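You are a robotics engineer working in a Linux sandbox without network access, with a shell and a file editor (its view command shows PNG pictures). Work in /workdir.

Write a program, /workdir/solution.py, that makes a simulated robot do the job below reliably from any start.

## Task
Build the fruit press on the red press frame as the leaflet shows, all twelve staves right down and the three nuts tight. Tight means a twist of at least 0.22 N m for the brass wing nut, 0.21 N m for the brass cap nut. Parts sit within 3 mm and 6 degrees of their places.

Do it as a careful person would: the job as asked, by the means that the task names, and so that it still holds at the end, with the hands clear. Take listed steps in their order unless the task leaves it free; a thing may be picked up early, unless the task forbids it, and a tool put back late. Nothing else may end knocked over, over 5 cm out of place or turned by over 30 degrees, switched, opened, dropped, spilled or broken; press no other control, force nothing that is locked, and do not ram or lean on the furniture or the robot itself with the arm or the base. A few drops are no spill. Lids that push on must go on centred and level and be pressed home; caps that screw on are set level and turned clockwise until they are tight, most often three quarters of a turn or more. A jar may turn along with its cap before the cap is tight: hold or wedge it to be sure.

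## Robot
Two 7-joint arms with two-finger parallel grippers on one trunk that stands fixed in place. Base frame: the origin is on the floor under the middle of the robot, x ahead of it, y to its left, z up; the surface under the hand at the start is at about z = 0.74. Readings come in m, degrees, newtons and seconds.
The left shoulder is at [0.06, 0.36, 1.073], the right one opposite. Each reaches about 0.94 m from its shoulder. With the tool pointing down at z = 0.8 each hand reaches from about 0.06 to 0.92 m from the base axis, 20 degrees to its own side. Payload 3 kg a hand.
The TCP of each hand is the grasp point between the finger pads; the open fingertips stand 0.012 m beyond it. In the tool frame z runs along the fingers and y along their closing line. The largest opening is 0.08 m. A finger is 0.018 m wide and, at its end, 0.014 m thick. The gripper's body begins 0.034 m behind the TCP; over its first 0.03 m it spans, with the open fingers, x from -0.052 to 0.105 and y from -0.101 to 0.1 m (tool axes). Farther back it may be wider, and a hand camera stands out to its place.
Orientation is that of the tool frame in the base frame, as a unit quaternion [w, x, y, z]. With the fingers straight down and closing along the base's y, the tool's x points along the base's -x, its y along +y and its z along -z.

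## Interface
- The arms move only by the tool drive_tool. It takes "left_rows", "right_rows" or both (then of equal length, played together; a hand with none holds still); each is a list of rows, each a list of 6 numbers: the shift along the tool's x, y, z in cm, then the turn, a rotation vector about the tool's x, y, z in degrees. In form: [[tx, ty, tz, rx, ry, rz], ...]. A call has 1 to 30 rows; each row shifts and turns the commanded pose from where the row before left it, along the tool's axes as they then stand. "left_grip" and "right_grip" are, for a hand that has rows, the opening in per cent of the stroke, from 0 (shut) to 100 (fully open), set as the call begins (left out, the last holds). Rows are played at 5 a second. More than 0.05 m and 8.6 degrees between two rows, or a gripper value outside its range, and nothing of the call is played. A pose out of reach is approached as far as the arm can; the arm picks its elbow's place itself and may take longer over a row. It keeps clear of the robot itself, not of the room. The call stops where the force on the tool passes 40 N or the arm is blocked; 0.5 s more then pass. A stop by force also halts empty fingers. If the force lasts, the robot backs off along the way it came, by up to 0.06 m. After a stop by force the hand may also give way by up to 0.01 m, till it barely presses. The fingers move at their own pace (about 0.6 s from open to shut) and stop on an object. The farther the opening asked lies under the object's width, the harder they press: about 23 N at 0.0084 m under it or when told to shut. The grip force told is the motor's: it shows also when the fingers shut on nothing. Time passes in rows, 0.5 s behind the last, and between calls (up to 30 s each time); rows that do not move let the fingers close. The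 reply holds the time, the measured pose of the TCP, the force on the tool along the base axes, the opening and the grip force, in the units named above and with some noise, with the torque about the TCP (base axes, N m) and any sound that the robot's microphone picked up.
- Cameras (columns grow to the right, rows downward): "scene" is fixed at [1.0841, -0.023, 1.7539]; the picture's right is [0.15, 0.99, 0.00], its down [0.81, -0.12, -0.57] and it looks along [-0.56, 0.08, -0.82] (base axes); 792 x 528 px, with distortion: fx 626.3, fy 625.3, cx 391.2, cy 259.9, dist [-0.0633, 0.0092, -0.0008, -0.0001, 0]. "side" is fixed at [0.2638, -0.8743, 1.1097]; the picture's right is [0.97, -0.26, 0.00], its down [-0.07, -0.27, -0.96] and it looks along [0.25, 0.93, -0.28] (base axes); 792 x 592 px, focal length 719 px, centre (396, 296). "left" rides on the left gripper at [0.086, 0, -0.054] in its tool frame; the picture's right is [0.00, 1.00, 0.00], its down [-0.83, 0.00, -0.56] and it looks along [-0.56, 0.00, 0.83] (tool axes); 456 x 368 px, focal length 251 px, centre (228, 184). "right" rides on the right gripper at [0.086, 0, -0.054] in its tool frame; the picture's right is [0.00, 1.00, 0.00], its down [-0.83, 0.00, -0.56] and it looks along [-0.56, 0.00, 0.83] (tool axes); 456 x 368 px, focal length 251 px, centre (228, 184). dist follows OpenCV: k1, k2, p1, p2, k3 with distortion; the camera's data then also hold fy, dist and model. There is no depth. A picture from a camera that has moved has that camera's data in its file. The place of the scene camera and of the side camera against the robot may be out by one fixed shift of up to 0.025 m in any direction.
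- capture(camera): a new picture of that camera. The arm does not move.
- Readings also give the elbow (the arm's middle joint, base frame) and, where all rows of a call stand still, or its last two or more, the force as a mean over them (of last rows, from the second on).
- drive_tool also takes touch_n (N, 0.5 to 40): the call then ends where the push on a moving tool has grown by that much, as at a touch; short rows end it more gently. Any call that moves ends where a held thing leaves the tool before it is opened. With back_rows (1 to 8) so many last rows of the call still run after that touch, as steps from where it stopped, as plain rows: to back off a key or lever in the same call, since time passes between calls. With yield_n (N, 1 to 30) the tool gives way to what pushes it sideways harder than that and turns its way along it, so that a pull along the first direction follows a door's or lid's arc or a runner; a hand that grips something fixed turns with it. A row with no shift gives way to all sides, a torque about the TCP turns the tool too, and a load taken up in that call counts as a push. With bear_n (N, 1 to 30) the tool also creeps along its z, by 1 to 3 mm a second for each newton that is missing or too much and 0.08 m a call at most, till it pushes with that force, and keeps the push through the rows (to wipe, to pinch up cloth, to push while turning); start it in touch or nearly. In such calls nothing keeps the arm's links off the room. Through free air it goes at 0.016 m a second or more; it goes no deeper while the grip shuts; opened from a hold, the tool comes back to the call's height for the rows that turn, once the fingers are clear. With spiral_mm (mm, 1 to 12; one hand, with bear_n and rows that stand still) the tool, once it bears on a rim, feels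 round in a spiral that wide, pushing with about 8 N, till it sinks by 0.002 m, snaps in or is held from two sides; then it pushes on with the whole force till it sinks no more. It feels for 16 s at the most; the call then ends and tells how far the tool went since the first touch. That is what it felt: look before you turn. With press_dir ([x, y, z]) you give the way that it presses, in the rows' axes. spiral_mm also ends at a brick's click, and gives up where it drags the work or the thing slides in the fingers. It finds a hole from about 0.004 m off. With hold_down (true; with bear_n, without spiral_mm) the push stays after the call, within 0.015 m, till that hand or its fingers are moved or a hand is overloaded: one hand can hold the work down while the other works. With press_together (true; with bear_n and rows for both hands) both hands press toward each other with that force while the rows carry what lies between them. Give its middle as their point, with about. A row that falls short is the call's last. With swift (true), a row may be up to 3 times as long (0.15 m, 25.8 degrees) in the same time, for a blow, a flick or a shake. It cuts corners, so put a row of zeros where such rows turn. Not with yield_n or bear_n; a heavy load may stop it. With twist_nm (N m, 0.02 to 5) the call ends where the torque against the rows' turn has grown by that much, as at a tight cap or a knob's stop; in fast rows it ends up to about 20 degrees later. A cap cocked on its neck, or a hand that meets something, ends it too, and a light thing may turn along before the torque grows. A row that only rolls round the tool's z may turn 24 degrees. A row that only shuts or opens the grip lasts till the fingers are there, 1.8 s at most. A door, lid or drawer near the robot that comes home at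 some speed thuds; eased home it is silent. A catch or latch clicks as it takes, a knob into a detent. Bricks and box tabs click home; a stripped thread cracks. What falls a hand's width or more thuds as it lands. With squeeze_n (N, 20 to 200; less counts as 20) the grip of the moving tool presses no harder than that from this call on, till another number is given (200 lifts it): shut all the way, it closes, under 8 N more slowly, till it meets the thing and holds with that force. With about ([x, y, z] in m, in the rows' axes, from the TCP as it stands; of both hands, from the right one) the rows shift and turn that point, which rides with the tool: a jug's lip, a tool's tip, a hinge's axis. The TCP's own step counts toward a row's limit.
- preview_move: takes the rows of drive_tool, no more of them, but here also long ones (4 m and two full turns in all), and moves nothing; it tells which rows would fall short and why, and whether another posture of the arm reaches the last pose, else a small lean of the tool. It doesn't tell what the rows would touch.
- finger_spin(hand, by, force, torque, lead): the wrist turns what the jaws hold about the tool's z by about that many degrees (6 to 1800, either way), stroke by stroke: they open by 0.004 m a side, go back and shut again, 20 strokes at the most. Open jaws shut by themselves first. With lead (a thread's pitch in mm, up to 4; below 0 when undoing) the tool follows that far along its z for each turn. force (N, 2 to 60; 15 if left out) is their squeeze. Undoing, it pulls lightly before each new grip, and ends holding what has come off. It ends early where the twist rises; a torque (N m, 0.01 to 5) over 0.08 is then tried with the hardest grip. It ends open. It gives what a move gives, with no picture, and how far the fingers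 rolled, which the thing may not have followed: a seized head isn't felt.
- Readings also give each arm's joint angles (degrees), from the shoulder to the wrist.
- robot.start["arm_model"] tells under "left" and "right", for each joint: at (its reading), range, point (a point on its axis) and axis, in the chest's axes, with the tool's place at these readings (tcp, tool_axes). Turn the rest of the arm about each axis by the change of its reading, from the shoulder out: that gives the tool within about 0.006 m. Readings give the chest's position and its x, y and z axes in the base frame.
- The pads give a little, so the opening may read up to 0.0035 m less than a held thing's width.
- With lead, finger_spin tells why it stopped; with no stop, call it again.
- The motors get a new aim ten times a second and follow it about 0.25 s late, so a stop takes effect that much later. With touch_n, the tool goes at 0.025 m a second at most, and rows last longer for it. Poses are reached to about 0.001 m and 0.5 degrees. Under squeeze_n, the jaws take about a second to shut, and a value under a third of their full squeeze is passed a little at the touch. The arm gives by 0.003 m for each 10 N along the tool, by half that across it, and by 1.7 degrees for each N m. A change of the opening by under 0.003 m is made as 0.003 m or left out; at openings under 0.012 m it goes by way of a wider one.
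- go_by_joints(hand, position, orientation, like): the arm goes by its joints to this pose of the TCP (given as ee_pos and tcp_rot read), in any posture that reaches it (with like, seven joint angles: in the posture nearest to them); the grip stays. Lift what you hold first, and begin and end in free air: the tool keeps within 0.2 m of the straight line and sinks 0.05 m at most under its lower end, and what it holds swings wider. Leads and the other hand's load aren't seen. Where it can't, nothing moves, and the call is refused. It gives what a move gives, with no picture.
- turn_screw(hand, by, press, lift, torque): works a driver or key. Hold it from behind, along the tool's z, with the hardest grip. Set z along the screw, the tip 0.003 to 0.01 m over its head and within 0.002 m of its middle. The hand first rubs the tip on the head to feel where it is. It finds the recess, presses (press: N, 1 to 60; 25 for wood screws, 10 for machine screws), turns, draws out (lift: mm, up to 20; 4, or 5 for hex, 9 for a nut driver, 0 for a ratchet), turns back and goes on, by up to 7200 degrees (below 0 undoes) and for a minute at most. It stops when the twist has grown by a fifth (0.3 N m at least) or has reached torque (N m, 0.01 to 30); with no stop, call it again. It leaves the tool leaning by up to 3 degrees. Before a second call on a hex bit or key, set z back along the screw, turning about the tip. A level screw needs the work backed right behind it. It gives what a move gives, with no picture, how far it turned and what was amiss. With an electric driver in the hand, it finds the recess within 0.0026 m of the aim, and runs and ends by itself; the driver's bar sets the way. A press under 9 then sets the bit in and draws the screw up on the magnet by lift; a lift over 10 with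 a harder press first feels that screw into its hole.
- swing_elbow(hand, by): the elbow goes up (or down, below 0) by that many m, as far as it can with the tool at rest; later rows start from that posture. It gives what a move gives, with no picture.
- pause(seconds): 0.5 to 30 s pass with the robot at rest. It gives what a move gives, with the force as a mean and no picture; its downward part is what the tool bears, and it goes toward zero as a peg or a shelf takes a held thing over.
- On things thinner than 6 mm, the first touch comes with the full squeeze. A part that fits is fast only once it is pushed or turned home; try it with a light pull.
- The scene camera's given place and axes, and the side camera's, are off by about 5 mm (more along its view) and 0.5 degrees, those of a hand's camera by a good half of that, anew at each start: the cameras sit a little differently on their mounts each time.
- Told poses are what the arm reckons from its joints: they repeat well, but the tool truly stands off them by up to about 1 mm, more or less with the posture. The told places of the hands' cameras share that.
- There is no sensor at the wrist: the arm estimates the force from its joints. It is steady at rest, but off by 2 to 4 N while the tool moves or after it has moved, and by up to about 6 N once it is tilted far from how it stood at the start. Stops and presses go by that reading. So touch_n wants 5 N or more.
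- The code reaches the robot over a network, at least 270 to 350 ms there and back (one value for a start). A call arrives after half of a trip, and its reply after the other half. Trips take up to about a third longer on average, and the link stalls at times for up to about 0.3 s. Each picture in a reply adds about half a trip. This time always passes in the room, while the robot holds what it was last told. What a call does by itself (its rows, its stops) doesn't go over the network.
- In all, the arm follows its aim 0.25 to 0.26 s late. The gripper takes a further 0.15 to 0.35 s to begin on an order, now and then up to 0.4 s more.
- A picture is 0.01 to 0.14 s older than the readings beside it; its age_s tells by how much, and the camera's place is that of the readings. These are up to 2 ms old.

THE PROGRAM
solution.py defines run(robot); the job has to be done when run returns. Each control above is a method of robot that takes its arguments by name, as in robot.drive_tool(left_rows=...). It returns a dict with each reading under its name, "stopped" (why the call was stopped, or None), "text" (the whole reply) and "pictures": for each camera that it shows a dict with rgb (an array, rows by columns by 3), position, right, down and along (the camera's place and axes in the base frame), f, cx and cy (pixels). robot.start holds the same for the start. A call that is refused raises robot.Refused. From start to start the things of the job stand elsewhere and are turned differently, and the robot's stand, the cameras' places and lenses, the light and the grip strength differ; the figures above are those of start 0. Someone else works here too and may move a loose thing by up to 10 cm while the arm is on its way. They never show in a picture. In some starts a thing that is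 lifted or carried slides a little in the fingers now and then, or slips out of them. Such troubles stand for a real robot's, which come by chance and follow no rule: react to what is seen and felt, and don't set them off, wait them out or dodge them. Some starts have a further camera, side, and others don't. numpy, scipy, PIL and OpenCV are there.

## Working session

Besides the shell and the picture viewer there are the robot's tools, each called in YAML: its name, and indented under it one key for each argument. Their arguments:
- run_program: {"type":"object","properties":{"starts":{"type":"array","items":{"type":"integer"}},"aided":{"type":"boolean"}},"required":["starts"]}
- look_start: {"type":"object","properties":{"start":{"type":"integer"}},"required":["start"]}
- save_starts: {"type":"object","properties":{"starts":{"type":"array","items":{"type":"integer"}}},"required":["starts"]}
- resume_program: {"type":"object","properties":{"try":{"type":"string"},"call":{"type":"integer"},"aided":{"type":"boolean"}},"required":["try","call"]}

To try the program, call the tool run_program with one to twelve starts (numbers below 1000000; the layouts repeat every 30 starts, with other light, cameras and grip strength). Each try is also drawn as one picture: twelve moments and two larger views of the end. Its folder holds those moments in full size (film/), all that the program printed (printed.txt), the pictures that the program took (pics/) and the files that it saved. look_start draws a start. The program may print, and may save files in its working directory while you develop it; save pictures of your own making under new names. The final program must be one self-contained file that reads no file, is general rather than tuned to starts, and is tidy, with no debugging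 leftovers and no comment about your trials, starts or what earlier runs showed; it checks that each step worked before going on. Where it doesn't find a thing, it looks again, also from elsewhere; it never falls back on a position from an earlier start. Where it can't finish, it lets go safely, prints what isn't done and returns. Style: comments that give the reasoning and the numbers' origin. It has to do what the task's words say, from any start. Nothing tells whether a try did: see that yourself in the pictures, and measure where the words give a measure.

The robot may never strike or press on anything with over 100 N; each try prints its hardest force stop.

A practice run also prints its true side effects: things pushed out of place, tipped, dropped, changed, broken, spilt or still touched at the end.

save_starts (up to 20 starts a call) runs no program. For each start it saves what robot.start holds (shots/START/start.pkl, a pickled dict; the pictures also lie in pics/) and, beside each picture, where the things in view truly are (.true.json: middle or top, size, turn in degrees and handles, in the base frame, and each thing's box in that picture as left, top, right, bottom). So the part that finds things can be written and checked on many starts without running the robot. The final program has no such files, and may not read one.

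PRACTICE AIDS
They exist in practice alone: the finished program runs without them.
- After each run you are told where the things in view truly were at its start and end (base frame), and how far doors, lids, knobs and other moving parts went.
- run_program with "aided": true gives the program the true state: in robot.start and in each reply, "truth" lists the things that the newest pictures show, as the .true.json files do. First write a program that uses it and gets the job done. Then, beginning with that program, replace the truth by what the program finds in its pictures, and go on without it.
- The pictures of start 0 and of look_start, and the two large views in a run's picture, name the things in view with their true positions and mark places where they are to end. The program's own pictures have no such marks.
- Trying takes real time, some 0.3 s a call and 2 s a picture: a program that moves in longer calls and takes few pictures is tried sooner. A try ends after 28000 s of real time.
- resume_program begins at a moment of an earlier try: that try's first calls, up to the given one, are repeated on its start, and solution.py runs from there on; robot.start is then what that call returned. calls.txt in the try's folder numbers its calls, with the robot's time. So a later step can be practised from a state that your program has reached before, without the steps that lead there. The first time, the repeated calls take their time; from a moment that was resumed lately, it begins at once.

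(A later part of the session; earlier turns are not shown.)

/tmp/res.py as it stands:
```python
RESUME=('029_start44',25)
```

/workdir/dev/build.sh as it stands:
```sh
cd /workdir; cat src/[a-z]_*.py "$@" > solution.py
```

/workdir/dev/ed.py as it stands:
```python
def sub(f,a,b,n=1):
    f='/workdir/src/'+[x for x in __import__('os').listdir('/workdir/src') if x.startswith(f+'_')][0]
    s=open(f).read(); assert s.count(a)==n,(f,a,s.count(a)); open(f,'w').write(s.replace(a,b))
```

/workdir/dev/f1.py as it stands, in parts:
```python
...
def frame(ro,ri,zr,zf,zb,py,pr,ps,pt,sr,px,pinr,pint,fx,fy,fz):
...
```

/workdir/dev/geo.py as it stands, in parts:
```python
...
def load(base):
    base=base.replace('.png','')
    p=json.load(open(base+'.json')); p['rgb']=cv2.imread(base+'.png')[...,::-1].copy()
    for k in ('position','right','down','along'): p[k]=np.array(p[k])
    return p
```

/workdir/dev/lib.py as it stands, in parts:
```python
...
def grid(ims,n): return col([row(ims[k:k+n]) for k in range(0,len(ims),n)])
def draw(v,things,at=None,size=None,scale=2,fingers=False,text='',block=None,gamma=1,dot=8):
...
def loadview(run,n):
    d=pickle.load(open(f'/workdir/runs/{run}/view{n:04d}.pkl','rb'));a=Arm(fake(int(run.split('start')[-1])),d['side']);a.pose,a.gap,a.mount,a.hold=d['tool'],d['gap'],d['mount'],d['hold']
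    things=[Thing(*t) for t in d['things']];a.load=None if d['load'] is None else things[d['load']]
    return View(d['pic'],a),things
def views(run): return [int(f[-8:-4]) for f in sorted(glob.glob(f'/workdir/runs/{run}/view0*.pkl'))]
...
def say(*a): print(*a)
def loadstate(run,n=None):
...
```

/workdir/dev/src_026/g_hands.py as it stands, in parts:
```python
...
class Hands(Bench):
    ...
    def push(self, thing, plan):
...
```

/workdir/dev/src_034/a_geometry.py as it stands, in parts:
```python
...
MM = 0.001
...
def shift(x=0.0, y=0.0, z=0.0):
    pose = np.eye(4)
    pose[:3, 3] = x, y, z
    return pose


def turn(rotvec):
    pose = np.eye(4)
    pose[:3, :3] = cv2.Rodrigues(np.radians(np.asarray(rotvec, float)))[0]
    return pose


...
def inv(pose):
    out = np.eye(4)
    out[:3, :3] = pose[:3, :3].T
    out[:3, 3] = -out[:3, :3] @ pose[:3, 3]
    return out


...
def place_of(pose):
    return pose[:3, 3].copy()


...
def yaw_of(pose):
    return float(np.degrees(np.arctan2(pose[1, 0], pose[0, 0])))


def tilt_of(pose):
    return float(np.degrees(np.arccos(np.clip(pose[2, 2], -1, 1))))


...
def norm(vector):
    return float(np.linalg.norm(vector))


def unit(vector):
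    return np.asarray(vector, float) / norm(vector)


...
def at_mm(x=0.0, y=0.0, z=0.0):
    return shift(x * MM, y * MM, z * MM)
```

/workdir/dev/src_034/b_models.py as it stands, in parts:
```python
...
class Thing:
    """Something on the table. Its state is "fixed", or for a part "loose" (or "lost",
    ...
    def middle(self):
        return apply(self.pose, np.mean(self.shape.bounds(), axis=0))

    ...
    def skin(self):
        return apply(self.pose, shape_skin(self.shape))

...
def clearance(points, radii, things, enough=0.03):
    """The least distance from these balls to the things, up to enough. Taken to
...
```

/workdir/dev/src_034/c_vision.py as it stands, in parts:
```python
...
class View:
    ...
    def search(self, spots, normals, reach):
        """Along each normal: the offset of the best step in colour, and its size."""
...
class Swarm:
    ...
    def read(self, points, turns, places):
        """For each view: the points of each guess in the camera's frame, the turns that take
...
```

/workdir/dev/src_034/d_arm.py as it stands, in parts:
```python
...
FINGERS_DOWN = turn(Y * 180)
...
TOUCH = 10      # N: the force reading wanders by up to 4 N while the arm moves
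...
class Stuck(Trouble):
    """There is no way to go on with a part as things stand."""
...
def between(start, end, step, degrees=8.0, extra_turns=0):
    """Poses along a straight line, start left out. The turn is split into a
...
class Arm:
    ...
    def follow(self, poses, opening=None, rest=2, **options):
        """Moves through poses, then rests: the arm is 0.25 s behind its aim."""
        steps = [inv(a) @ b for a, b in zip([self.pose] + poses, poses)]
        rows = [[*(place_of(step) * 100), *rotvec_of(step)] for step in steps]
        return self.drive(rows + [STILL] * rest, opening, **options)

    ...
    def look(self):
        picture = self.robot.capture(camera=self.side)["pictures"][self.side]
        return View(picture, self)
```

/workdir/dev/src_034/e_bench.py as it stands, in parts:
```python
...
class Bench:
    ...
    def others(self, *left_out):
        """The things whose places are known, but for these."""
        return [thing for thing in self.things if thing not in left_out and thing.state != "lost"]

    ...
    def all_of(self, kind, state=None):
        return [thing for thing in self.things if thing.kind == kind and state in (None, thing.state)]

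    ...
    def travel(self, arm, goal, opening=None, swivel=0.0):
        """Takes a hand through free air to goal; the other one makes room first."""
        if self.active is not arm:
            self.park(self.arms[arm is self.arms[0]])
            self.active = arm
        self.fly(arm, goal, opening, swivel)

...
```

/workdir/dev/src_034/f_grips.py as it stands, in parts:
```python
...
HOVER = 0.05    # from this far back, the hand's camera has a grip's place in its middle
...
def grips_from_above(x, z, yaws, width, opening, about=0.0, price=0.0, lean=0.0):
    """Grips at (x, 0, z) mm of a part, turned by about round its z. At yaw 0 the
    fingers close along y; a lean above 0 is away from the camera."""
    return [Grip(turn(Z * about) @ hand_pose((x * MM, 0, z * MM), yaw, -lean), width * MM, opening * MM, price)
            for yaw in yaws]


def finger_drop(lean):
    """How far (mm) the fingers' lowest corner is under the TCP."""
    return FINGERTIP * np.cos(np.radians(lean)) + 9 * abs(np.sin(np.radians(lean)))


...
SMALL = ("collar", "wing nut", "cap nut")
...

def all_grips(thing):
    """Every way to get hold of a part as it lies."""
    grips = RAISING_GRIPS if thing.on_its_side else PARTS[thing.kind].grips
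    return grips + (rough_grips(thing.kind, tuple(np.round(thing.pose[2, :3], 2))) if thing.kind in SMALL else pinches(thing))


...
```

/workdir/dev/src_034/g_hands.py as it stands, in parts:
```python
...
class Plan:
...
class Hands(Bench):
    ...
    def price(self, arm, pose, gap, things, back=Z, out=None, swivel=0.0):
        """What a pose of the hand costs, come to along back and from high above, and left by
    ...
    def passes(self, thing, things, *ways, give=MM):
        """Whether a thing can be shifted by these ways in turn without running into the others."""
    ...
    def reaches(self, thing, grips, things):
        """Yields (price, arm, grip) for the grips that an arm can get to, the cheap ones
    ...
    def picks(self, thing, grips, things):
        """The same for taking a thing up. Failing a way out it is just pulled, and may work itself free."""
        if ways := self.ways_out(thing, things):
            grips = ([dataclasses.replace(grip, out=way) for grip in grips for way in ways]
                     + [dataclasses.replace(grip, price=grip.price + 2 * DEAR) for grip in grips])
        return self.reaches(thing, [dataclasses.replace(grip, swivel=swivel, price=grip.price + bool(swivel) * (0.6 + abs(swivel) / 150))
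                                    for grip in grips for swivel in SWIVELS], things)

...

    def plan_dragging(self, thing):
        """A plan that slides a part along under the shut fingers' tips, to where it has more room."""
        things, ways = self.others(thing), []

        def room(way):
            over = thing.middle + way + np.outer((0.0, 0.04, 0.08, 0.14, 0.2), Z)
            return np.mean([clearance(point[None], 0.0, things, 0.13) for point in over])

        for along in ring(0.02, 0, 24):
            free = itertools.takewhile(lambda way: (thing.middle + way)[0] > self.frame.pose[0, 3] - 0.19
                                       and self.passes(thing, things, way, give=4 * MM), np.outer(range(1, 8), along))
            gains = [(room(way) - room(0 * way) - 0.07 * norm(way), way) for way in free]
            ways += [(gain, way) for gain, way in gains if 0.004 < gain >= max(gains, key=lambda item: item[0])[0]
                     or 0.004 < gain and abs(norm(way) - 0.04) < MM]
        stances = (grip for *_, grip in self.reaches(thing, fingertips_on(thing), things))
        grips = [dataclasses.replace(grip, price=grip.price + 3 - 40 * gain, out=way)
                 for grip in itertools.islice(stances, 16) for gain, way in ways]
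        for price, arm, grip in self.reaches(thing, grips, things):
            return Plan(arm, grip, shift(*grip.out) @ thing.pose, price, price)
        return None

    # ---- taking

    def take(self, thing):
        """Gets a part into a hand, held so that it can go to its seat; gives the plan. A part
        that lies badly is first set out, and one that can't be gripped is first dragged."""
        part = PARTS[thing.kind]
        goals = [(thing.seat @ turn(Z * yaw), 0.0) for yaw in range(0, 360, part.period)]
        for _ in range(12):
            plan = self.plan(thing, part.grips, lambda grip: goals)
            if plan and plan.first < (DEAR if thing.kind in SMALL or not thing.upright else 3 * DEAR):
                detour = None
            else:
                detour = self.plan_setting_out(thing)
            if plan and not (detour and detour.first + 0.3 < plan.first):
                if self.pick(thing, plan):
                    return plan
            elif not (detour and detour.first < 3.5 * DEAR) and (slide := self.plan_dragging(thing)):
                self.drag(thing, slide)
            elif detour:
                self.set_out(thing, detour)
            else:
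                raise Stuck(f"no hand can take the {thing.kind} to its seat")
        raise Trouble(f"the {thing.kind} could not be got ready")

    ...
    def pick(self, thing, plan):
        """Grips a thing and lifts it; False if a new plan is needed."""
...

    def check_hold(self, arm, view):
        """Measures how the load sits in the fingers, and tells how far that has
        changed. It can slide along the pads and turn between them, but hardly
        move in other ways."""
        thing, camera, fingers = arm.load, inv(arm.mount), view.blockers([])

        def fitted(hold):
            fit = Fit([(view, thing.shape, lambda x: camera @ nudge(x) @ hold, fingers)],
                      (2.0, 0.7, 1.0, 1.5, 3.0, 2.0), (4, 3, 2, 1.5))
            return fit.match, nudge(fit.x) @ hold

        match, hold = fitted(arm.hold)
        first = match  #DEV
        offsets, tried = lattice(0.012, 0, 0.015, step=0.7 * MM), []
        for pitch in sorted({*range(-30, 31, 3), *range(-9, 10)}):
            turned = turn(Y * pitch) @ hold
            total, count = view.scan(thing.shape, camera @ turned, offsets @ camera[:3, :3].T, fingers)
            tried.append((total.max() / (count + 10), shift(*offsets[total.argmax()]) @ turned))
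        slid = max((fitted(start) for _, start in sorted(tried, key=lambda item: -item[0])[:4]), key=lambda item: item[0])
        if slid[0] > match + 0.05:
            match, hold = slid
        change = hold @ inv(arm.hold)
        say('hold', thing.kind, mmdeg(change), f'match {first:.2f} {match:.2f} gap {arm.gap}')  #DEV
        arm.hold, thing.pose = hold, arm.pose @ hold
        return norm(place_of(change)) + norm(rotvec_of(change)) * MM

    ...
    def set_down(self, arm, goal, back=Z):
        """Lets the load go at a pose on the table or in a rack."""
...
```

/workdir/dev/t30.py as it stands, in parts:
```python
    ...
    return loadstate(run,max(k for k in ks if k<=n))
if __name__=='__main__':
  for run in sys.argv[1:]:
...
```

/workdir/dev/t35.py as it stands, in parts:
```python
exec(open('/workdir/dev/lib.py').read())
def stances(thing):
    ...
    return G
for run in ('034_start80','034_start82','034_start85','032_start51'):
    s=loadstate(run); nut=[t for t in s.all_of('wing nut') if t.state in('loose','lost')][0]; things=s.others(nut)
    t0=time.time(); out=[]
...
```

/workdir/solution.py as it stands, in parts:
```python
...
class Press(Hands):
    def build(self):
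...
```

```bash
cd /workdir; cat > /tmp/e.py <<'EOF'
exec(open('/workdir/dev/ed.py').read())
sub('g','''    def plan_dragging(self, thing):
        """A plan that slides a part along under the shut fingers' tips, to where it has more room."""
        things, ways = self.others(thing), []
''','''    def ways_to_room(self, thing):
        """Shifts along the table that give a part more room overhead, each with what it gains."""
        things, ways = self.others(thing), []
''')
sub('g','''                     or 0.004 < gain and abs(norm(way) - 0.04) < MM]
        stances =''','''                     or 0.004 < gain and abs(norm(way) - 0.04) < MM]
        return ways

    def plan_dragging(self, thing):
        """A plan that slides a part along under the shut fingers' tips, to where it has more room."""
        things, ways = self.others(thing), self.ways_to_room(thing)
        stances =''')
EOF
python3 /tmp/e.py; cat > dev/t36.py <<'EOF'
exec(open('/workdir/dev/lib.py').read())
RAKE_IN=0.08
HOLDS=[(yaw,lean,grips_from_above(-48, finger_drop(lean)+1,(yaw,),12.4,28,price=abs(lean)/100,lean=lean)[0]) for yaw,lean in ((0,0),(0,-20),(0,20),(180,0),(180,20),(180,40))]
def rakings(thing,way,table):
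    along=unit(way); behind=thing.middle@along-(thing.skin@along).min()+0.010
    for side,dip,past in itertools.product((90,-90),(0,20,35),(30,15,3)):
        pose=turn(Z*(np.degrees(np.arctan2(way[1],way[0]))+side))@turn(Y*dip)@at_mm(past-60,0,-6)
        low=Thing('handle',pose).skin[:,2].min()
        if 0.002-low>0.8*(thing.skin[:,2].max()-table)+0.004: continue
        yield (side,dip,past),shift(*(thing.middle-behind*along)[:2],table+0.002-low)@pose
def options(s,thing,rake):
    things=s.others(thing,rake); out=[]; picks={}
    for yaw,lean,hold in HOLDS:
        for first,arm,grip in s.reaches(rake,[dataclasses.replace(hold,pose=turn(Z*a)@hold.pose) for a in range(0,360,90)],s.others(rake)):
            picks.setdefault((arm,yaw,lean),(first,hold))
    n=0
    for gain,way in s.ways_to_room(thing):
        for key,pose in rakings(thing,way,s.table):
            h=Thing('handle',pose); entry=-RAKE_IN*pose[:3,0]
            if clearance(h.skin,0.0,things,3*MM)<2*MM or not s.passes(h,things,way) or not s.passes(h,things,entry,0.2*Z): continue
            n+=1
            for (arm,yaw,lean),(first,hold) in picks.items():
                p=s.price(arm,pose@hold.pose,hold.width,things,entry/HOVER,way)
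                if p<np.inf: out.append((round(first+p-40*gain+(30-key[2])/40,2),round(p,2),round(gain*1000),np.round(way[:2]/MM).tolist(),arm.side,yaw,lean,key))
    return sorted(out),n
if __name__=='__main__':
  for run in ('034_start80','034_start82','034_start85','032_start51'):
    s=loadstate(run); nut=[t for t in s.all_of('wing nut') if t.state in('loose','lost')][0]; nut.state='loose'
    t0=time.time(); out,n=options(s,nut,s.all_of('handle')[0])
    print(run,len(s.ways_to_room(nut)),n,len(out),round(time.time()-t0)); [print('   ',o) for o in out[:8]]
EOF
OMP_NUM_THREADS=1 python3 dev/t36.py
```

```text
034_start80 19 19 63 5
    (np.float64(0.28), 0.31, 17, [0.0, 80.0], 'left', 180, 40, (-90, 0, 30))
    (np.float64(0.54), 0.19, 5, [10.0, 39.0], 'left', 0, -20, (-90, 0, 30))
    (np.float64(0.55), 0.21, 17, [0.0, 80.0], 'left', 180, 40, (-90, 0, 15))
    (np.float64(0.59), 0.15, 17, [0.0, 80.0], 'left', 180, 20, (-90, 0, 3))
    (np.float64(0.59), 0.31, 9, [0.0, 40.0], 'left', 180, 40, (-90, 0, 30))
    (np.float64(0.65), 0.29, 31, [-121.0, -70.0], 'right', 180, 40, (90, 20, 15))
    (np.float64(0.69), 0.05, 14, [-99.0, -99.0], 'left', 0, -20, (90, 20, 3))
    (np.float64(0.7), 0.27, 5, [10.0, 39.0], 'left', 180, 40, (-90, 0, 30))
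034_start82 31 0 0 2
034_start85 25 88 188 13
    (np.float64(-1.41), 0.22, 56, [-70.0, 121.0], 'left', 0, 0, (-90, 0, 15))
    (np.float64(-1.36), 0.19, 56, [-70.0, 121.0], 'left', 180, 20, (-90, 0, 15))
    (np.float64(-1.31), 0.21, 56, [-70.0, 121.0], 'left', 0, -20, (-90, 20, 15))
    (np.float64(-1.17), 0.19, 57, [-85.0, -85.0], 'left', 0, 0, (90, 0, 3))
    (np.float64(-1.16), 0.48, 56, [-70.0, 121.0], 'left', 0, 0, (-90, 20, 15))
    (np.float64(-1.14), 0.18, 56, [-70.0, 121.0], 'left', 180, 40, (-90, 20, 15))
    (np.float64(-1.1), 0.14, 56, [-70.0, 121.0], 'left', 180, 20, (-90, 20, 3))
    (np.float64(-1.1), 0.23, 56, [-70.0, 121.0], 'left', 0, 0, (-90, 0, 3))
032_start51 23 32 79 8
    (np.float64(-0.31), 0.25, 36, [-70.0, -121.0], 'left', 0, -20, (90, 20, 15))
    (np.float64(-0.24), 0.23, 34, [-99.0, -99.0], 'left', 0, -20, (90, 20, 15))
    (np.float64(0.03), 0.16, 31, [0.0, 100.0], 'left', 180, 20, (-90, 0, 3))
    (np.float64(0.03), 0.41, 36, [-70.0, -121.0], 'left', 0, 0, (90, 0, 15))
    (np.float64(0.07), 0.12, 31, [0.0, 100.0], 'left', 0, -20, (-90, 20, 3))
    (np.float64(0.09), 0.35, 36, [-70.0, -121.0], 'left', 0, -20, (90, 20, 3))
    (np.float64(0.12), 0.11, 22, [-36.0, -135.0], 'left', 0, -20, (90, 20, 15))
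    (np.float64(0.17), 0.34, 34, [-99.0, -99.0], 'left', 0, -20, (90, 20, 3))
```

```bash
cd /workdir; cat > /tmp/e.py <<'EOF'
s=open('/workdir/dev/t36.py').read()
a=s.index('def rakings'); b=s.index('def options')
s=s[:a]+'''def rakings(thing,way,table):
    along=unit(way); behind=thing.middle@along-(thing.skin@along).min()+0.010
    for side,dip,past,rise in itertools.product((90,-90,45,-45,0),(0,20,35,50),(30,15,3,-6),(2,11)):
        if abs(side)<90 and past!=3: continue
        pose=turn(Z*(np.degrees(np.arctan2(way[1],way[0]))+side))@turn(Y*dip)@at_mm(past-60,0,-6)
        low=Thing('handle',pose).skin[:,2].min()
        if rise*MM-low>0.8*(thing.skin[:,2].max()-table)+0.005: continue
        yield (side,dip,past,rise),shift(*(thing.middle-behind*along)[:2],table+rise*MM-low)@pose
'''+s[b:]
open('/workdir/dev/t36.py','w').write(s)
EOF
python3 /tmp/e.py; OMP_NUM_THREADS=1 python3 dev/t36.py | sed 's/np.float64//'
```

```text
034_start80 19 67 231 18
    ((0.25), 0.12, 30, [-21.0, 77.0], 'left', 180, 20, (-90, 0, -6, 2))
    ((0.25), 0.12, 30, [-21.0, 77.0], 'left', 180, 20, (-90, 0, -6, 11))
    ((0.28), 0.31, 17, [0.0, 80.0], 'left', 180, 40, (-90, 0, 30, 2))
    ((0.48), 0.15, 30, [-21.0, 77.0], 'left', 180, 40, (-90, 0, -6, 11))
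    ((0.49), 0.16, 30, [-21.0, 77.0], 'left', 180, 40, (-90, 0, -6, 2))
    ((0.54), 0.19, 5, [10.0, 39.0], 'left', 0, -20, (-90, 0, 30, 2))
    ((0.54), 0.2, 17, [0.0, 80.0], 'left', 180, 40, (-90, 0, 15, 11))
    ((0.55), 0.2, 5, [10.0, 39.0], 'left', 0, -20, (-90, 0, 30, 11))
034_start82 31 94 11 8
    ((2.37), 1.5, 17, [-35.0, 20.0], 'right', 0, -20, (-90, 35, 3, 11))
    ((2.67), 1.1, 8, [28.0, -28.0], 'left', 0, -20, (90, 35, 3, 11))
    ((2.72), 1.48, 24, [-40.0, 0.0], 'right', 180, 40, (-90, 35, -6, 11))
    ((2.77), 1.76, 30, [120.0, 0.0], 'right', 180, 40, (90, 35, -6, 11))
    ((3.09), 1.79, 17, [-35.0, 20.0], 'right', 180, 40, (-45, 35, 3, 11))
    ((3.14), 1.68, 11, [20.0, -35.0], 'left', 0, -20, (90, 35, 3, 11))
    ((3.37), 2.39, 25, [135.0, -36.0], 'right', 180, 40, (90, 35, 3, 11))
    ((3.78), 1.99, 8, [28.0, -28.0], 'left', 0, -20, (90, 35, -6, 11))
034_start85 25 298 718 50
    ((-1.81), 0.2, 56, [-70.0, 121.0], 'left', 0, 0, (-90, 0, 30, 11))
    ((-1.75), 0.17, 56, [-70.0, 121.0], 'left', 180, 20, (-90, 0, 30, 11))
    ((-1.48), 0.2, 56, [-70.0, 121.0], 'left', 180, 40, (-90, 0, 30, 11))
    ((-1.42), 0.22, 56, [-70.0, 121.0], 'left', 0, 0, (-90, 0, 15, 11))
    ((-1.41), 0.22, 56, [-70.0, 121.0], 'left', 0, 0, (-90, 0, 15, 2))
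    ((-1.37), 0.27, 56, [-70.0, 121.0], 'left', 0, 0, (-90, 20, 15, 11))
    ((-1.36), 0.18, 56, [-70.0, 121.0], 'left', 180, 20, (-90, 0, 15, 11))
    ((-1.36), 0.19, 56, [-70.0, 121.0], 'left', 180, 20, (-90, 0, 15, 2))
032_start51 23 141 393 33
    ((-0.52), 0.23, 36, [-70.0, -121.0], 'left', 0, 0, (90, 0, 30, 11))
    ((-0.36), 0.09, 45, [-50.0, 87.0], 'left', 180, 20, (-90, 0, -6, 11))
    ((-0.31), 0.25, 36, [-70.0, -121.0], 'left', 0, -20, (90, 20, 15, 2))
    ((-0.28), 0.16, 31, [0.0, 100.0], 'left', 180, 20, (-90, 0, 15, 11))
    ((-0.26), 0.16, 45, [-50.0, 87.0], 'left', 0, 0, (-90, 0, 3, 11))
    ((-0.24), 0.23, 34, [-99.0, -99.0], 'left', 0, -20, (90, 20, 15, 2))
    ((-0.2), 0.16, 34, [-26.0, 97.0], 'left', 180, 40, (-90, 0, 15, 11))
    ((-0.14), 0.12, 34, [-26.0, 97.0], 'left', 180, 20, (-90, 0, 3, 11))
```

```bash
cd /workdir; cat > /tmp/e.py <<'EOF'
exec(open('/workdir/dev/ed.py').read())
sub('f','''def all_grips(thing):''','''# Held by the end of its -x arm, the cross handle is a rake that reaches 108 mm beyond the fingers.
RAKE_GRIPS = [grip for yaw, lean in ((0, 0), (0, -20), (180, 20), (180, 40)) for grip in grips_from_above(
    -48, finger_drop(lean) + 1, (yaw,), 12.4, 28, price=abs(lean) / 100, lean=lean)]


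def rakings(thing, way, table):
    """Yields (price, pose) for the handle with the side of its x arm 4 mm behind a part that is to go
    along way. The arm lies level, to get under the tray, or dips, to get in over a rack; it is just
    over the table or over the frame's foot. The further its tip is past the part, the surer the push."""
    along, skin = unit(way), thing.skin
    place = thing.middle + along * (((skin - thing.middle) @ along).min() - 0.010)
    for side, dip, past, rise in itertools.product((90, -90), (0, 20, 35), (30, 15, 3, -6), (2, 11)):
        pose = turn(Z * (np.degrees(np.arctan2(way[1], way[0])) + side)) @ turn(Y * dip) @ at_mm(past - 60, 0, -6)
        height = rise * MM - Thing("handle", pose).skin[:, 2].min()
        if height < 0.8 * (skin[:, 2].max() - table) + 0.005:      # any higher, it would ride over the part
            yield ((30 - past) / 30) ** 2 + height / 0.015, shift(*place[:2], table + height) @ pose


def all_grips(thing):''')
sub('g','''    # ---- taking
''','''    def plan_raking(self, thing, rake):
        """A plan that gets the handle behind a part, then the shift by which it leaves there
        and the push that it gives; or None. It comes in and leaves along its own arm."""
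        things, picks, best = self.others(thing, rake), {}, None
        for hold in RAKE_GRIPS:
            grips = [dataclasses.replace(hold, pose=turn(Z * about) @ hold.pose) for about in range(0, 360, 90)]
            for first, arm, grip in self.reaches(rake, grips, self.others(rake)):
                picks.setdefault((arm, id(hold)), (first, arm, grip, hold.pose))
        pushes = [(price - 40 * gain, pose, way) for gain, way in self.ways_to_room(thing)
                  for price, pose in rakings(thing, way, self.table)]
        for price, pose, way in sorted(pushes, key=lambda push: push[0]):
            if best and price > best[0].total:
                break
            placed, out = Thing("handle", pose), -0.08 * pose[:3, 0]
            if (clearance(placed.skin, 0.0, things) > 2 * MM and self.passes(placed, things, way)
                    and self.passes(placed, things, out, 0.2 * Z)):
                for first, arm, grip, hold in picks.values():
                    total = price + first + self.price(arm, pose @ hold, grip.width, things, out / HOVER, way)
                    if total < (best[0].total if best else np.inf):
                        best = Plan(arm, grip, pose @ hold @ inv(grip.pose), first, total), out, way
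        return best

    # ---- taking
''')
sub('g','''        that lies badly is first set out, and one that can't be gripped is first dragged."""''','''        that lies badly is first set out; one that can't be gripped is first dragged, or else raked."""''')
sub('g','''            else:
                raise Stuck(f"no hand can take''','''            elif not self.rake_out(thing):
                raise Stuck(f"no hand can take''')
sub('g','''    def check_hold(self, arm, view):''','''    def rake_out(self, thing):
        """Pushes a part out from where no finger gets to, if the cross handle is still free
        for that, and lays the handle back; tells whether there was a way."""
        rake = self.all_of("handle")[0]
        raking = thing.kind in (*SMALL, "stave") and rake.state == "loose" and rake.upright and self.plan_raking(thing, rake)
        if not raking:
            return False
        plan, out, way = raking
        say('rake', thing.kind, (thing.middle - place_of(self.frame.pose)) / MM, 'way', way / MM, 'out', out / MM)  #DEV
        if self.pick(rake, plan):
            arm, tool = plan.arm, plan.goal @ plan.grip.pose
            self.travel(arm, shift(*out + HOVER * Z) @ tool)
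            arm.look()  #DEV
            passed = [arm.pose]
            for goal in (shift(*out) @ tool, tool, shift(*way) @ tool):
                if not arm.follow(between(arm.pose, goal, 0.005), touch_n=TOUCH):
                    break
                passed.append(goal)
                arm.look()  #DEV
            say('raked', len(passed), arm.force, arm.gap, arm.stopped)  #DEV
            for goal in passed[::-1]:
                arm.follow(between(arm.pose, goal, 0.012))
            self.set_down(arm, rake.home)
            self.missed.append(tool)
            rake.pose, thing.pose = rake.home, shift(*way) @ thing.pose
            self.search(thing)
        return True

    def check_hold(self, arm, view):''')
EOF
python3 /tmp/e.py; cat > dev/t37.py <<'EOF'
exec(open('/workdir/dev/lib.py').read())
for run in ('034_start80','034_start82','034_start85','032_start51'):
    s=loadstate(run); nut=[t for t in s.all_of('wing nut') if t.state in('loose','lost')][0]; nut.state='loose'
    t0=time.time(); r=s.plan_raking(nut,s.all_of('handle')[0]); p,out,way=r; T=p.goal@p.grip.pose
    print(run,round(time.time()-t0),p.arm.side,round(p.first,2),round(p.total,2),out/MM,way/MM,(place_of(T)-place_of(s.frame.pose))/MM,round(180-tilt_of(T)),round(yaw_of(T@FINGERS_DOWN)))
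    print([int(f[-8:-4]) for f in sorted(glob.glob(f'/workdir/runs/{run}/state*.pkl'))][-12:])
EOF
OMP_NUM_THREADS=1 python3 dev/t37.py
```

```text
034_start80 5 left 0.64 0.82 [-80.  -0.  -0.] [ 0. 80.  0.] [-142.031   41.673   18.314] 40 180
[291, 306, 321, 355, 458, 503, 513, 552, 578, 603, 628, 654]
034_start82 3 right 0.86 3.53 [-32.766 -56.753  45.886] [-34.641  20.      0.   ] [ -39.975 -235.633   83.548] 15 60
[233, 251, 269, 303, 395, 437, 450, 486, 514, 542, 570, 598]
034_start85 2 left 0.24 -1.0 [-69.282 -40.     -0.   ] [-70.    121.244   0.   ] [-169.107  -88.163   15.407] 0 30
[231, 249, 266, 283, 298, 405, 459, 640, 662, 734, 977, 1027]
032_start51 6 left 0.51 0.33 [-65.104  37.588  27.362] [ -70.    -121.244    0.   ] [-140.947  112.185   52.364] 0 -30
[324, 341, 361, 376, 384, 419, 443, 469, 553, 597, 620, 646]
```

```bash
cd /workdir; cat > dev/resmany.sh <<'EOF'
# resmany.sh "run call" "run call" ...: dev build that resumes from whichever saved state fits the robot's time
cd /workdir; python3 - "$@" <<'PY'
import sys,pickle
L=[]
for a in sys.argv[1:]:
    r,c=a.split(); d=pickle.load(open(f'/workdir/runs/{r}/state{int(c):04d}.pkl','rb')); L.append((max(x[3]['time'] for x in d['arms']),(r,int(c))))
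open('/tmp/res.py','w').write(f'''
_begin=begin
def begin(robot,cls): return _begin(robot,cls,min({L!r},key=lambda x:abs(x[0]-robot.start["time"]))[1])
''');print(L)
PY
sh dev/build.sh dev/harness.py /tmp/res.py
EOF
sh dev/resmany.sh "034_start80 552" "034_start82 486" "034_start85 977" "032_start51 469"; python3 -m py_compile solution.py; grep -n "TROUBLE" runs/032_start51/say.txt | head
```

```text
[(1275.2, ('034_start80', 552)), (1121.3, ('034_start82', 486)), (2321.9, ('034_start85', 977)), (1110.7, ('032_start51', 469))]
68:[143 341s] TROUBLE the stave slipped out of the left hand
107:[241 574s] TROUBLE the stave slipped out of the right hand
169:[384 910s] TROUBLE the left hand was stopped on its way: stopped in row 6 (left hand): the held thing left the tool; the commanded pose is now the measured one
175:[419 984s] TROUBLE no hand can take the wing nut to its seat
181:[443 1045s] TROUBLE no hand can take the wing nut to its seat
248:[597 1375s] TROUBLE no hand can take the wing nut to its seat
252:[620 1434s] TROUBLE no hand can take the wing nut to its seat
```

resume_program:
  try: "034_start80"
  call: 552

```text
start 80: the program ran to its end; ended at 2270 s after 470 calls; force stops 0; side effects: none; picture: runs/035_start80/film.png
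truly, at the start (base frame, m): black hoop cage middle [0.742, 0.279, 0.784], turned -145.0 degrees; beech stave middle [0.41, 0.065, 0.804], turned -90.0 degrees; beech stave middle [0.456, 0.065, 0.804], turned -90.0 degrees; beech stave middle [0.502, 0.065, 0.804], turned -90.0 degrees; beech stave middle [0.548, 0.065, 0.804], turned -90.0 degrees; beech stave middle [0.594, 0.065, 0.804], turned -90.0 degrees; beech stave middle [0.64, 0.065, 0.804], turned -90.0 degrees; beech stave middle [0.41, -0.365, 0.804], turned -90.0 degrees; beech stave middle [0.456, -0.365, 0.804], turned -90.0 degrees; beech stave middle [0.502, -0.365, 0.804], turned -90.0 degrees; beech stave middle [0.548, -0.365, 0.804], turned -90.0 degrees; beech stave middle [0.594, -0.365, 0.804], turned -90.0 degrees; beech stave middle [0.64, -0.365, 0.804], turned -90.0 degrees; press head middle [0.527, -0.464, 0.812], turned -1.0 degrees; steel collar middle [0.435, -0.114, 0.744], turned -170.0 degrees; steel collar middle [0.386, -0.21, 0.744], turned 5.0 degrees
truly, at the end (base frame, m): black hoop cage middle [0.55, -0.15, 0.829], turned -90.0 degrees; beech stave middle [0.487, -0.133, 0.845], turned -105.0 degrees; beech stave middle [0.504, -0.104, 0.845], turned 45.0 degrees; beech stave middle [0.533, -0.087, 0.845], turned -165.0 degrees; beech stave middle [0.568, -0.087, 0.845], turned -15.0 degrees; beech stave middle [0.598, -0.104, 0.845], turned 135.0 degrees; beech stave middle [0.614, -0.134, 0.845], turned -75.0 degrees; beech stave middle [0.487, -0.167, 0.845], turned -75.0 degrees; beech stave middle [0.504, -0.197, 0.845], turned 135.0 degrees; beech stave middle [0.533, -0.214, 0.845], turned 165.0 degrees; beech stave middle [0.568, -0.214, 0.845], turned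 -165.0 degrees; beech stave middle [0.596, -0.197, 0.845], turned -135.0 degrees; beech stave middle [0.614, -0.167, 0.845], turned -105.0 degrees; press head middle [0.55, -0.15, 0.954], turned -90.0 degrees; steel collar middle [0.55, -0.025, 0.944], turned -23.0 degrees; steel collar middle [0.55, -0.275, 0.944], turned 56.0 degrees
Trouble: the wing nut could not be gripped.
The press is built.
```

```bash
cd /workdir; ls runs | tail -3; grep -v " turn " runs/035_start80/say.txt | cut -c1-200 | head -70
```

```text
034_start87
034_start88
035_start80
[552 0s] rake wing nut [-62.7 66.3 8.4] way [ 0. 80. 0.] out [-80. -0. -0.]
[552 0s] pick handle left 0.64/0.99 rough False slant False lean 40 yaw -56 -> 180 tilt 0 -> 0  
[558 1317s] spot handle ['0.58/0.67', '0.57/0.67', '0.10/0.52'] [-0.2 -0.5 -0.1 -0. -0. 0.5]
[561 1324s] grasp [-0.3 -0. 0.5] gap 0.0117 of 0.0124 [ 1.3 -1.5 -1.1] 27.3
[572 1350s] raked 4 [ 0.9 -3. -0.1] 0.0117 None
[579 1372s] set down [ 0.5 0.4 -1.2] [-0.9 -1.2 1.4] None
[590 1396s] guess wing nut [-63.6 142.8 8.4] tilt 90 0.76/0.74
[602 1427s] close 5 [-63.5 142.3 8.3] tilt 89 0.78/0.83
[602 1427s] pick wing nut right 2.67/3.07 rough True slant False lean 0 yaw -61 -> -90 tilt 89 -> 89  
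[606 1453s] spot wing nut ['0.81/0.83', '0.80/0.83'] [ 0.1 0.1 0.3 0. -0.2 -17. ]
[609 1460s] grasp [-0.3 -0.7 0.8] gap 0.0 of 0.0163 [0. 1.6 3.8] 19.2
[611 1465s] TROUBLE the wing nut could not be gripped
[637 1515s] spot handle ['0.65/0.54'] [ 0.9 -0.7 0.3 -0. -0. -0.3]
[637 1515s] spot cap nut ['0.74/0.70'] [ 0.9 -0.2 0.4 -0. 0. 1. ]
[637 1515s] spot wing nut ['0.39/0.25'] [ -8.7 -0.2 9. 0.3 -2. -17. ]
[637 1515s] guess wing nut [-42.4 148.1 8.4] tilt 90 0.65/0.81
[653 1564s] close 5 [-41.1 148.3 8.1] tilt 89 0.66/0.81
[653 1564s] drag wing nut left 2.14/2.14 rough False slant True lean 34 yaw 90 -> 90 tilt 89 -> 89  [-140. 0. 0.]
[656 1588s] spot wing nut ['0.68/0.85', '0.62/0.85'] [ -0.5 0.2 -0.8 -0. 0. -17. ]
[660 1602s] dragged [ 5.7 -0.4 -18.5] [13. -0.3 9.2] None
[662 1605s] spot wing nut ['0.01/0.00', '0.72/0.82'] [-38.8 -10.2 102.2 -19.2 115.6 118.4]
[662 1605s] pick wing nut right 1.06/1.26 rough True slant True lean 20 yaw 91 -> 0 tilt 0 -> 20  
[667 1631s] spot wing nut ['0.77/0.63', '0.79/0.61'] [ 1. -1.5 0. 0. -0.1 179. ]
[670 1639s] grasp [ 0.3 -0.1 0.6] gap 0.0161 of 0.0169 [ 1.4 -0.2 1.7] 27.1
[677 1656s] hold wing nut [-0.4 0. 0.3 0.2 0.4 -0.8] match 0.75 0.75 gap 0.0161
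[677 1656s] landing 0.15 tilt 20 lean 0
[679 1661s] set down [-0.1 -0.5 -0.4] [ 0.1 -0.4 -0.3] None
[682 1666s] spot wing nut ['0.72/0.82', '0.71/0.82'] [-0.3 0.2 0. -0. -0. 2. ]
[682 1666s] pick wing nut right 0.02/1.32 rough False slant False lean 0 yaw 3 -> 90 tilt 0 -> 0  
[684 1668s] spot wing nut ['0.70/0.80', '0.70/0.80'] [ 0.4 -0.1 -0.2 -0. 0. -0.4]
[687 1676s] grasp [-0.5 -0. 0. ] gap 0.0161 of 0.0170 [ 0.2 -0.2 1.1] 26.6
[696 1696s] hold wing nut [-0.2 -0.1 0.3 -0.6 -0.2 0.8] match 0.79 0.79 gap 0.0161
[696 1696s] aim [ 1. -0.2 0. ] [0.2 0.3 0.4] 0.75 35
[698 1701s] lowered [ 0.1 -0.4 0. -0. 0.1 -0.2] [ 0.1 -1. 0.7] tool changed by as much as was as
[700 1709s] started wing nut turned 235 z 6.64 risen 0.00 [-0.8 -1.2 0. ] tool changed by as much as was as
[704 1715s] inspect wing nut [-0.4 0.3 -0. 0. 0. 90.9] e0.83 c0.60
[803 1908s] inspect wing nut [ -0.1 -0. -0. -0. -0.1 124.9] e0.82 c0.63
[803 1908s] pick handle right 0.64/0.66 rough False slant False lean 0 yaw 79 -> 45 tilt 0 -> 0  
[806 1915s] spot handle ['0.74/0.70'] [ 0.3 0.4 -0.3 -0. 0. 0.3]
[809 1922s] grasp [ 0.2 0.1 -0.3] gap 0.0387 of 0.0396 [-0.4 -0.1 0.7] 27.5
[812 1930s] hold handle [ 1.2 -0.2 0.7 0.3 0.2 3. ] match 0.76 0.76 gap 0.0387
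[812 1930s] aim [0.5 0.6 0. ] [0.3 0.3 0.4] 0.65 44
[814 1935s] lowered [ 0.3 -0.9 9.4 0. 0.1 -0.1] [ 1.1 -3.4 0.8] tool changed by as much as was as
[817 1939s] hold handle [ 0.7 0. -0.6 0.6 3.2 0.6] match 0.70 0.75 gap 0.0387
[817 1939s] aim [0.9 0.2 0. ] [0.2 0.3 0.4] 0.73 47
[819 1945s] lowered [-0.2 -0.6 12.9 -0.4 0.1 -0.1] [ 1.9 -1.7 1. ] tool changed by as much as was as
[820 1949s] spiral [-1.1 -1.5 1.5 -0.2 -0.3 -0.6]  again, or is held from two sides
[821 1950s] lowered [-1.1 -1.5 1.4 -0.1 -0.3 -0.6] [ 1.5 -1.1 -0.1] tool changed by as much as was as
[824 1955s] inspect handle [ 1. 0.6 -0.4 -0.1 0.1 0.1] e0.86 c0.77
[824 1955s] pick cap nut right 0.01/0.02 rough False slant False lean 0 yaw 18 -> 72 tilt 0 -> 0  
[828 1964s] spot cap nut ['0.72/0.89'] [-0.4 -0.4 -0.1 -0. -0. 1.6]
[831 1971s] grasp [ 0.2 0.1 -0.1] gap 0.0268 of 0.0275 [0.8 0.4 0.8] 26.7
[836 1983s] hold cap nut [ 0.1 -0.2 -0.3 -0.6 -0.7 0.5] match 0.88 0.88 gap 0.0268
[836 1983s] aim [0.4 0.6 0.1] [0.3 0.2 0.4] 0.61 35
[838 1988s] lowered [-0.4 0.6 0.1 -0.1 0. 0.1] [1.6 1.8 2.5] tool changed by as much as was as
[840 1997s] started cap nut turned 235 z 7.00 risen 0.00 [ 0.5 -1. 1.3] tool changed by as much as was as
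[844 2003s] inspect cap nut [ 0.7 -0.1 -0.1 -0. -0. 17.4] e0.71 c0.88
[1020 2264s] inspect cap nut [ 0.4 -0.5 -0.1 -0. 0. 27.5] e0.68 c0.87
```

```bash
cd /workdir; cat > dev/t38.py <<'EOF'
exec(open('/workdir/dev/lib.py').read())
run=sys.argv[1]; a,b=map(int,sys.argv[2:4]); ims=[]
for n in [k for k in views(run) if a<=k<=b]:
    v,T=loadview(run,n); ims.append(draw(v,[t for t in T if t.kind=='handle'],scale=1.2,text=str(n),block=T,dot=4,gamma=0.7))
cv2.imwrite('/workdir/v/a.png',grid(ims,2))
EOF
OMP_NUM_THREADS=1 python3 dev/t38.py 035_start80 562 573
```

```text
(no output)
```

View /workdir/v/a.png

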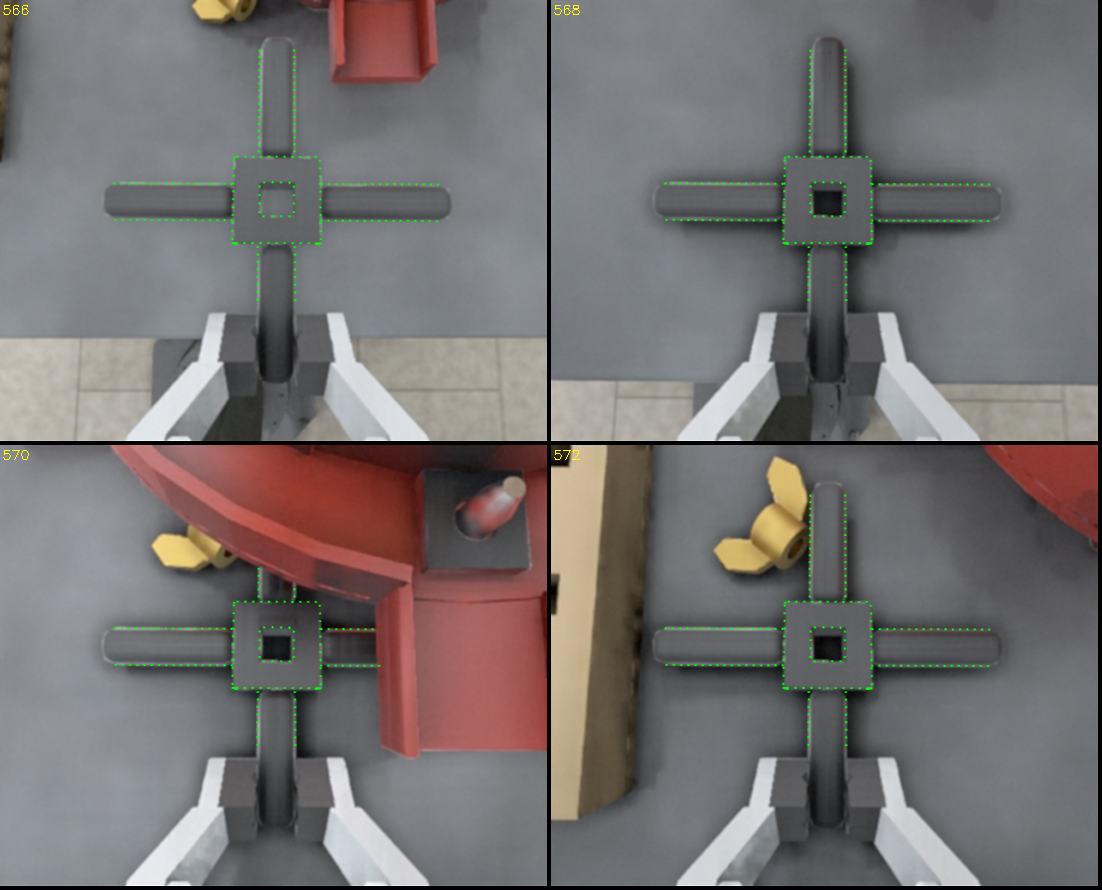

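resume_program:
  try: "034_start82"
  call: 486

```text
start 82: the program ran to its end; ended at 4867 s after 1559 calls; force stops 0; side effects: winepress knob on the floor; picture: runs/036_start82/film.png
truly, at the start (base frame, m): black hoop cage middle [0.483, 0.194, 0.784], turned -94.0 degrees; beech stave middle [0.31, 0.065, 0.804], turned -90.0 degrees; beech stave middle [0.356, 0.065, 0.804], turned -90.0 degrees; beech stave middle [0.402, 0.065, 0.804], turned -90.0 degrees; beech stave middle [0.448, 0.065, 0.804], turned -90.0 degrees; beech stave middle [0.494, 0.065, 0.804], turned -90.0 degrees; beech stave middle [0.54, 0.065, 0.804], turned -90.0 degrees; beech stave middle [0.31, -0.365, 0.804], turned -90.0 degrees; beech stave middle [0.356, -0.365, 0.804], turned -90.0 degrees; beech stave middle [0.402, -0.365, 0.804], turned -90.0 degrees; beech stave middle [0.448, -0.365, 0.804], turned -90.0 degrees; beech stave middle [0.494, -0.365, 0.804], turned -90.0 degrees; beech stave middle [0.54, -0.365, 0.804], turned -90.0 degrees; press head middle [0.394, -0.466, 0.812], turned -3.0 degrees; steel collar middle [0.311, -0.228, 0.744], turned -51.0 degrees; steel collar middle [0.561, -0.278, 0.744], turned -71.0 degrees
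truly, at the end (base frame, m): black hoop cage middle [0.45, -0.15, 0.829], turned -90.0 degrees; beech stave middle [0.387, -0.133, 0.845], turned -105.0 degrees; beech stave middle [0.403, -0.103, 0.845], turned 45.0 degrees; beech stave middle [0.433, -0.086, 0.845], turned -165.0 degrees; beech stave middle [0.467, -0.086, 0.845], turned -15.0 degrees; beech stave middle [0.497, -0.103, 0.845], turned 135.0 degrees; beech stave middle [0.514, -0.133, 0.845], turned -75.0 degrees; beech stave middle [0.386, -0.167, 0.845], turned -75.0 degrees; beech stave middle [0.403, -0.196, 0.845], turned -45.0 degrees; beech stave middle [0.433, -0.213, 0.845], turned -15.0 degrees; beech stave middle [0.466, -0.214, 0.845], turned -165.0 degrees; beech stave middle [0.496, -0.197, 0.845], turned -135.0 degrees; beech stave middle [0.513, -0.167, 0.845], turned -105.0 degrees; press head middle [0.449, -0.149, 0.954], turned -90.0 degrees; steel collar middle [0.449, -0.025, 0.944], turned -171.0 degrees; steel collar middle [0.451, -0.276, 0.944], turned 39.0 degrees
Trouble: the left hand fell short of its goal.
Trouble: the cap nut slipped out of the right hand.
Trouble: the cap nut was not found.
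Trouble: the cap nut was not found.
Trouble: the cap nut was not found.
Trouble: the cap nut was not found.
Not done: cap nut
```

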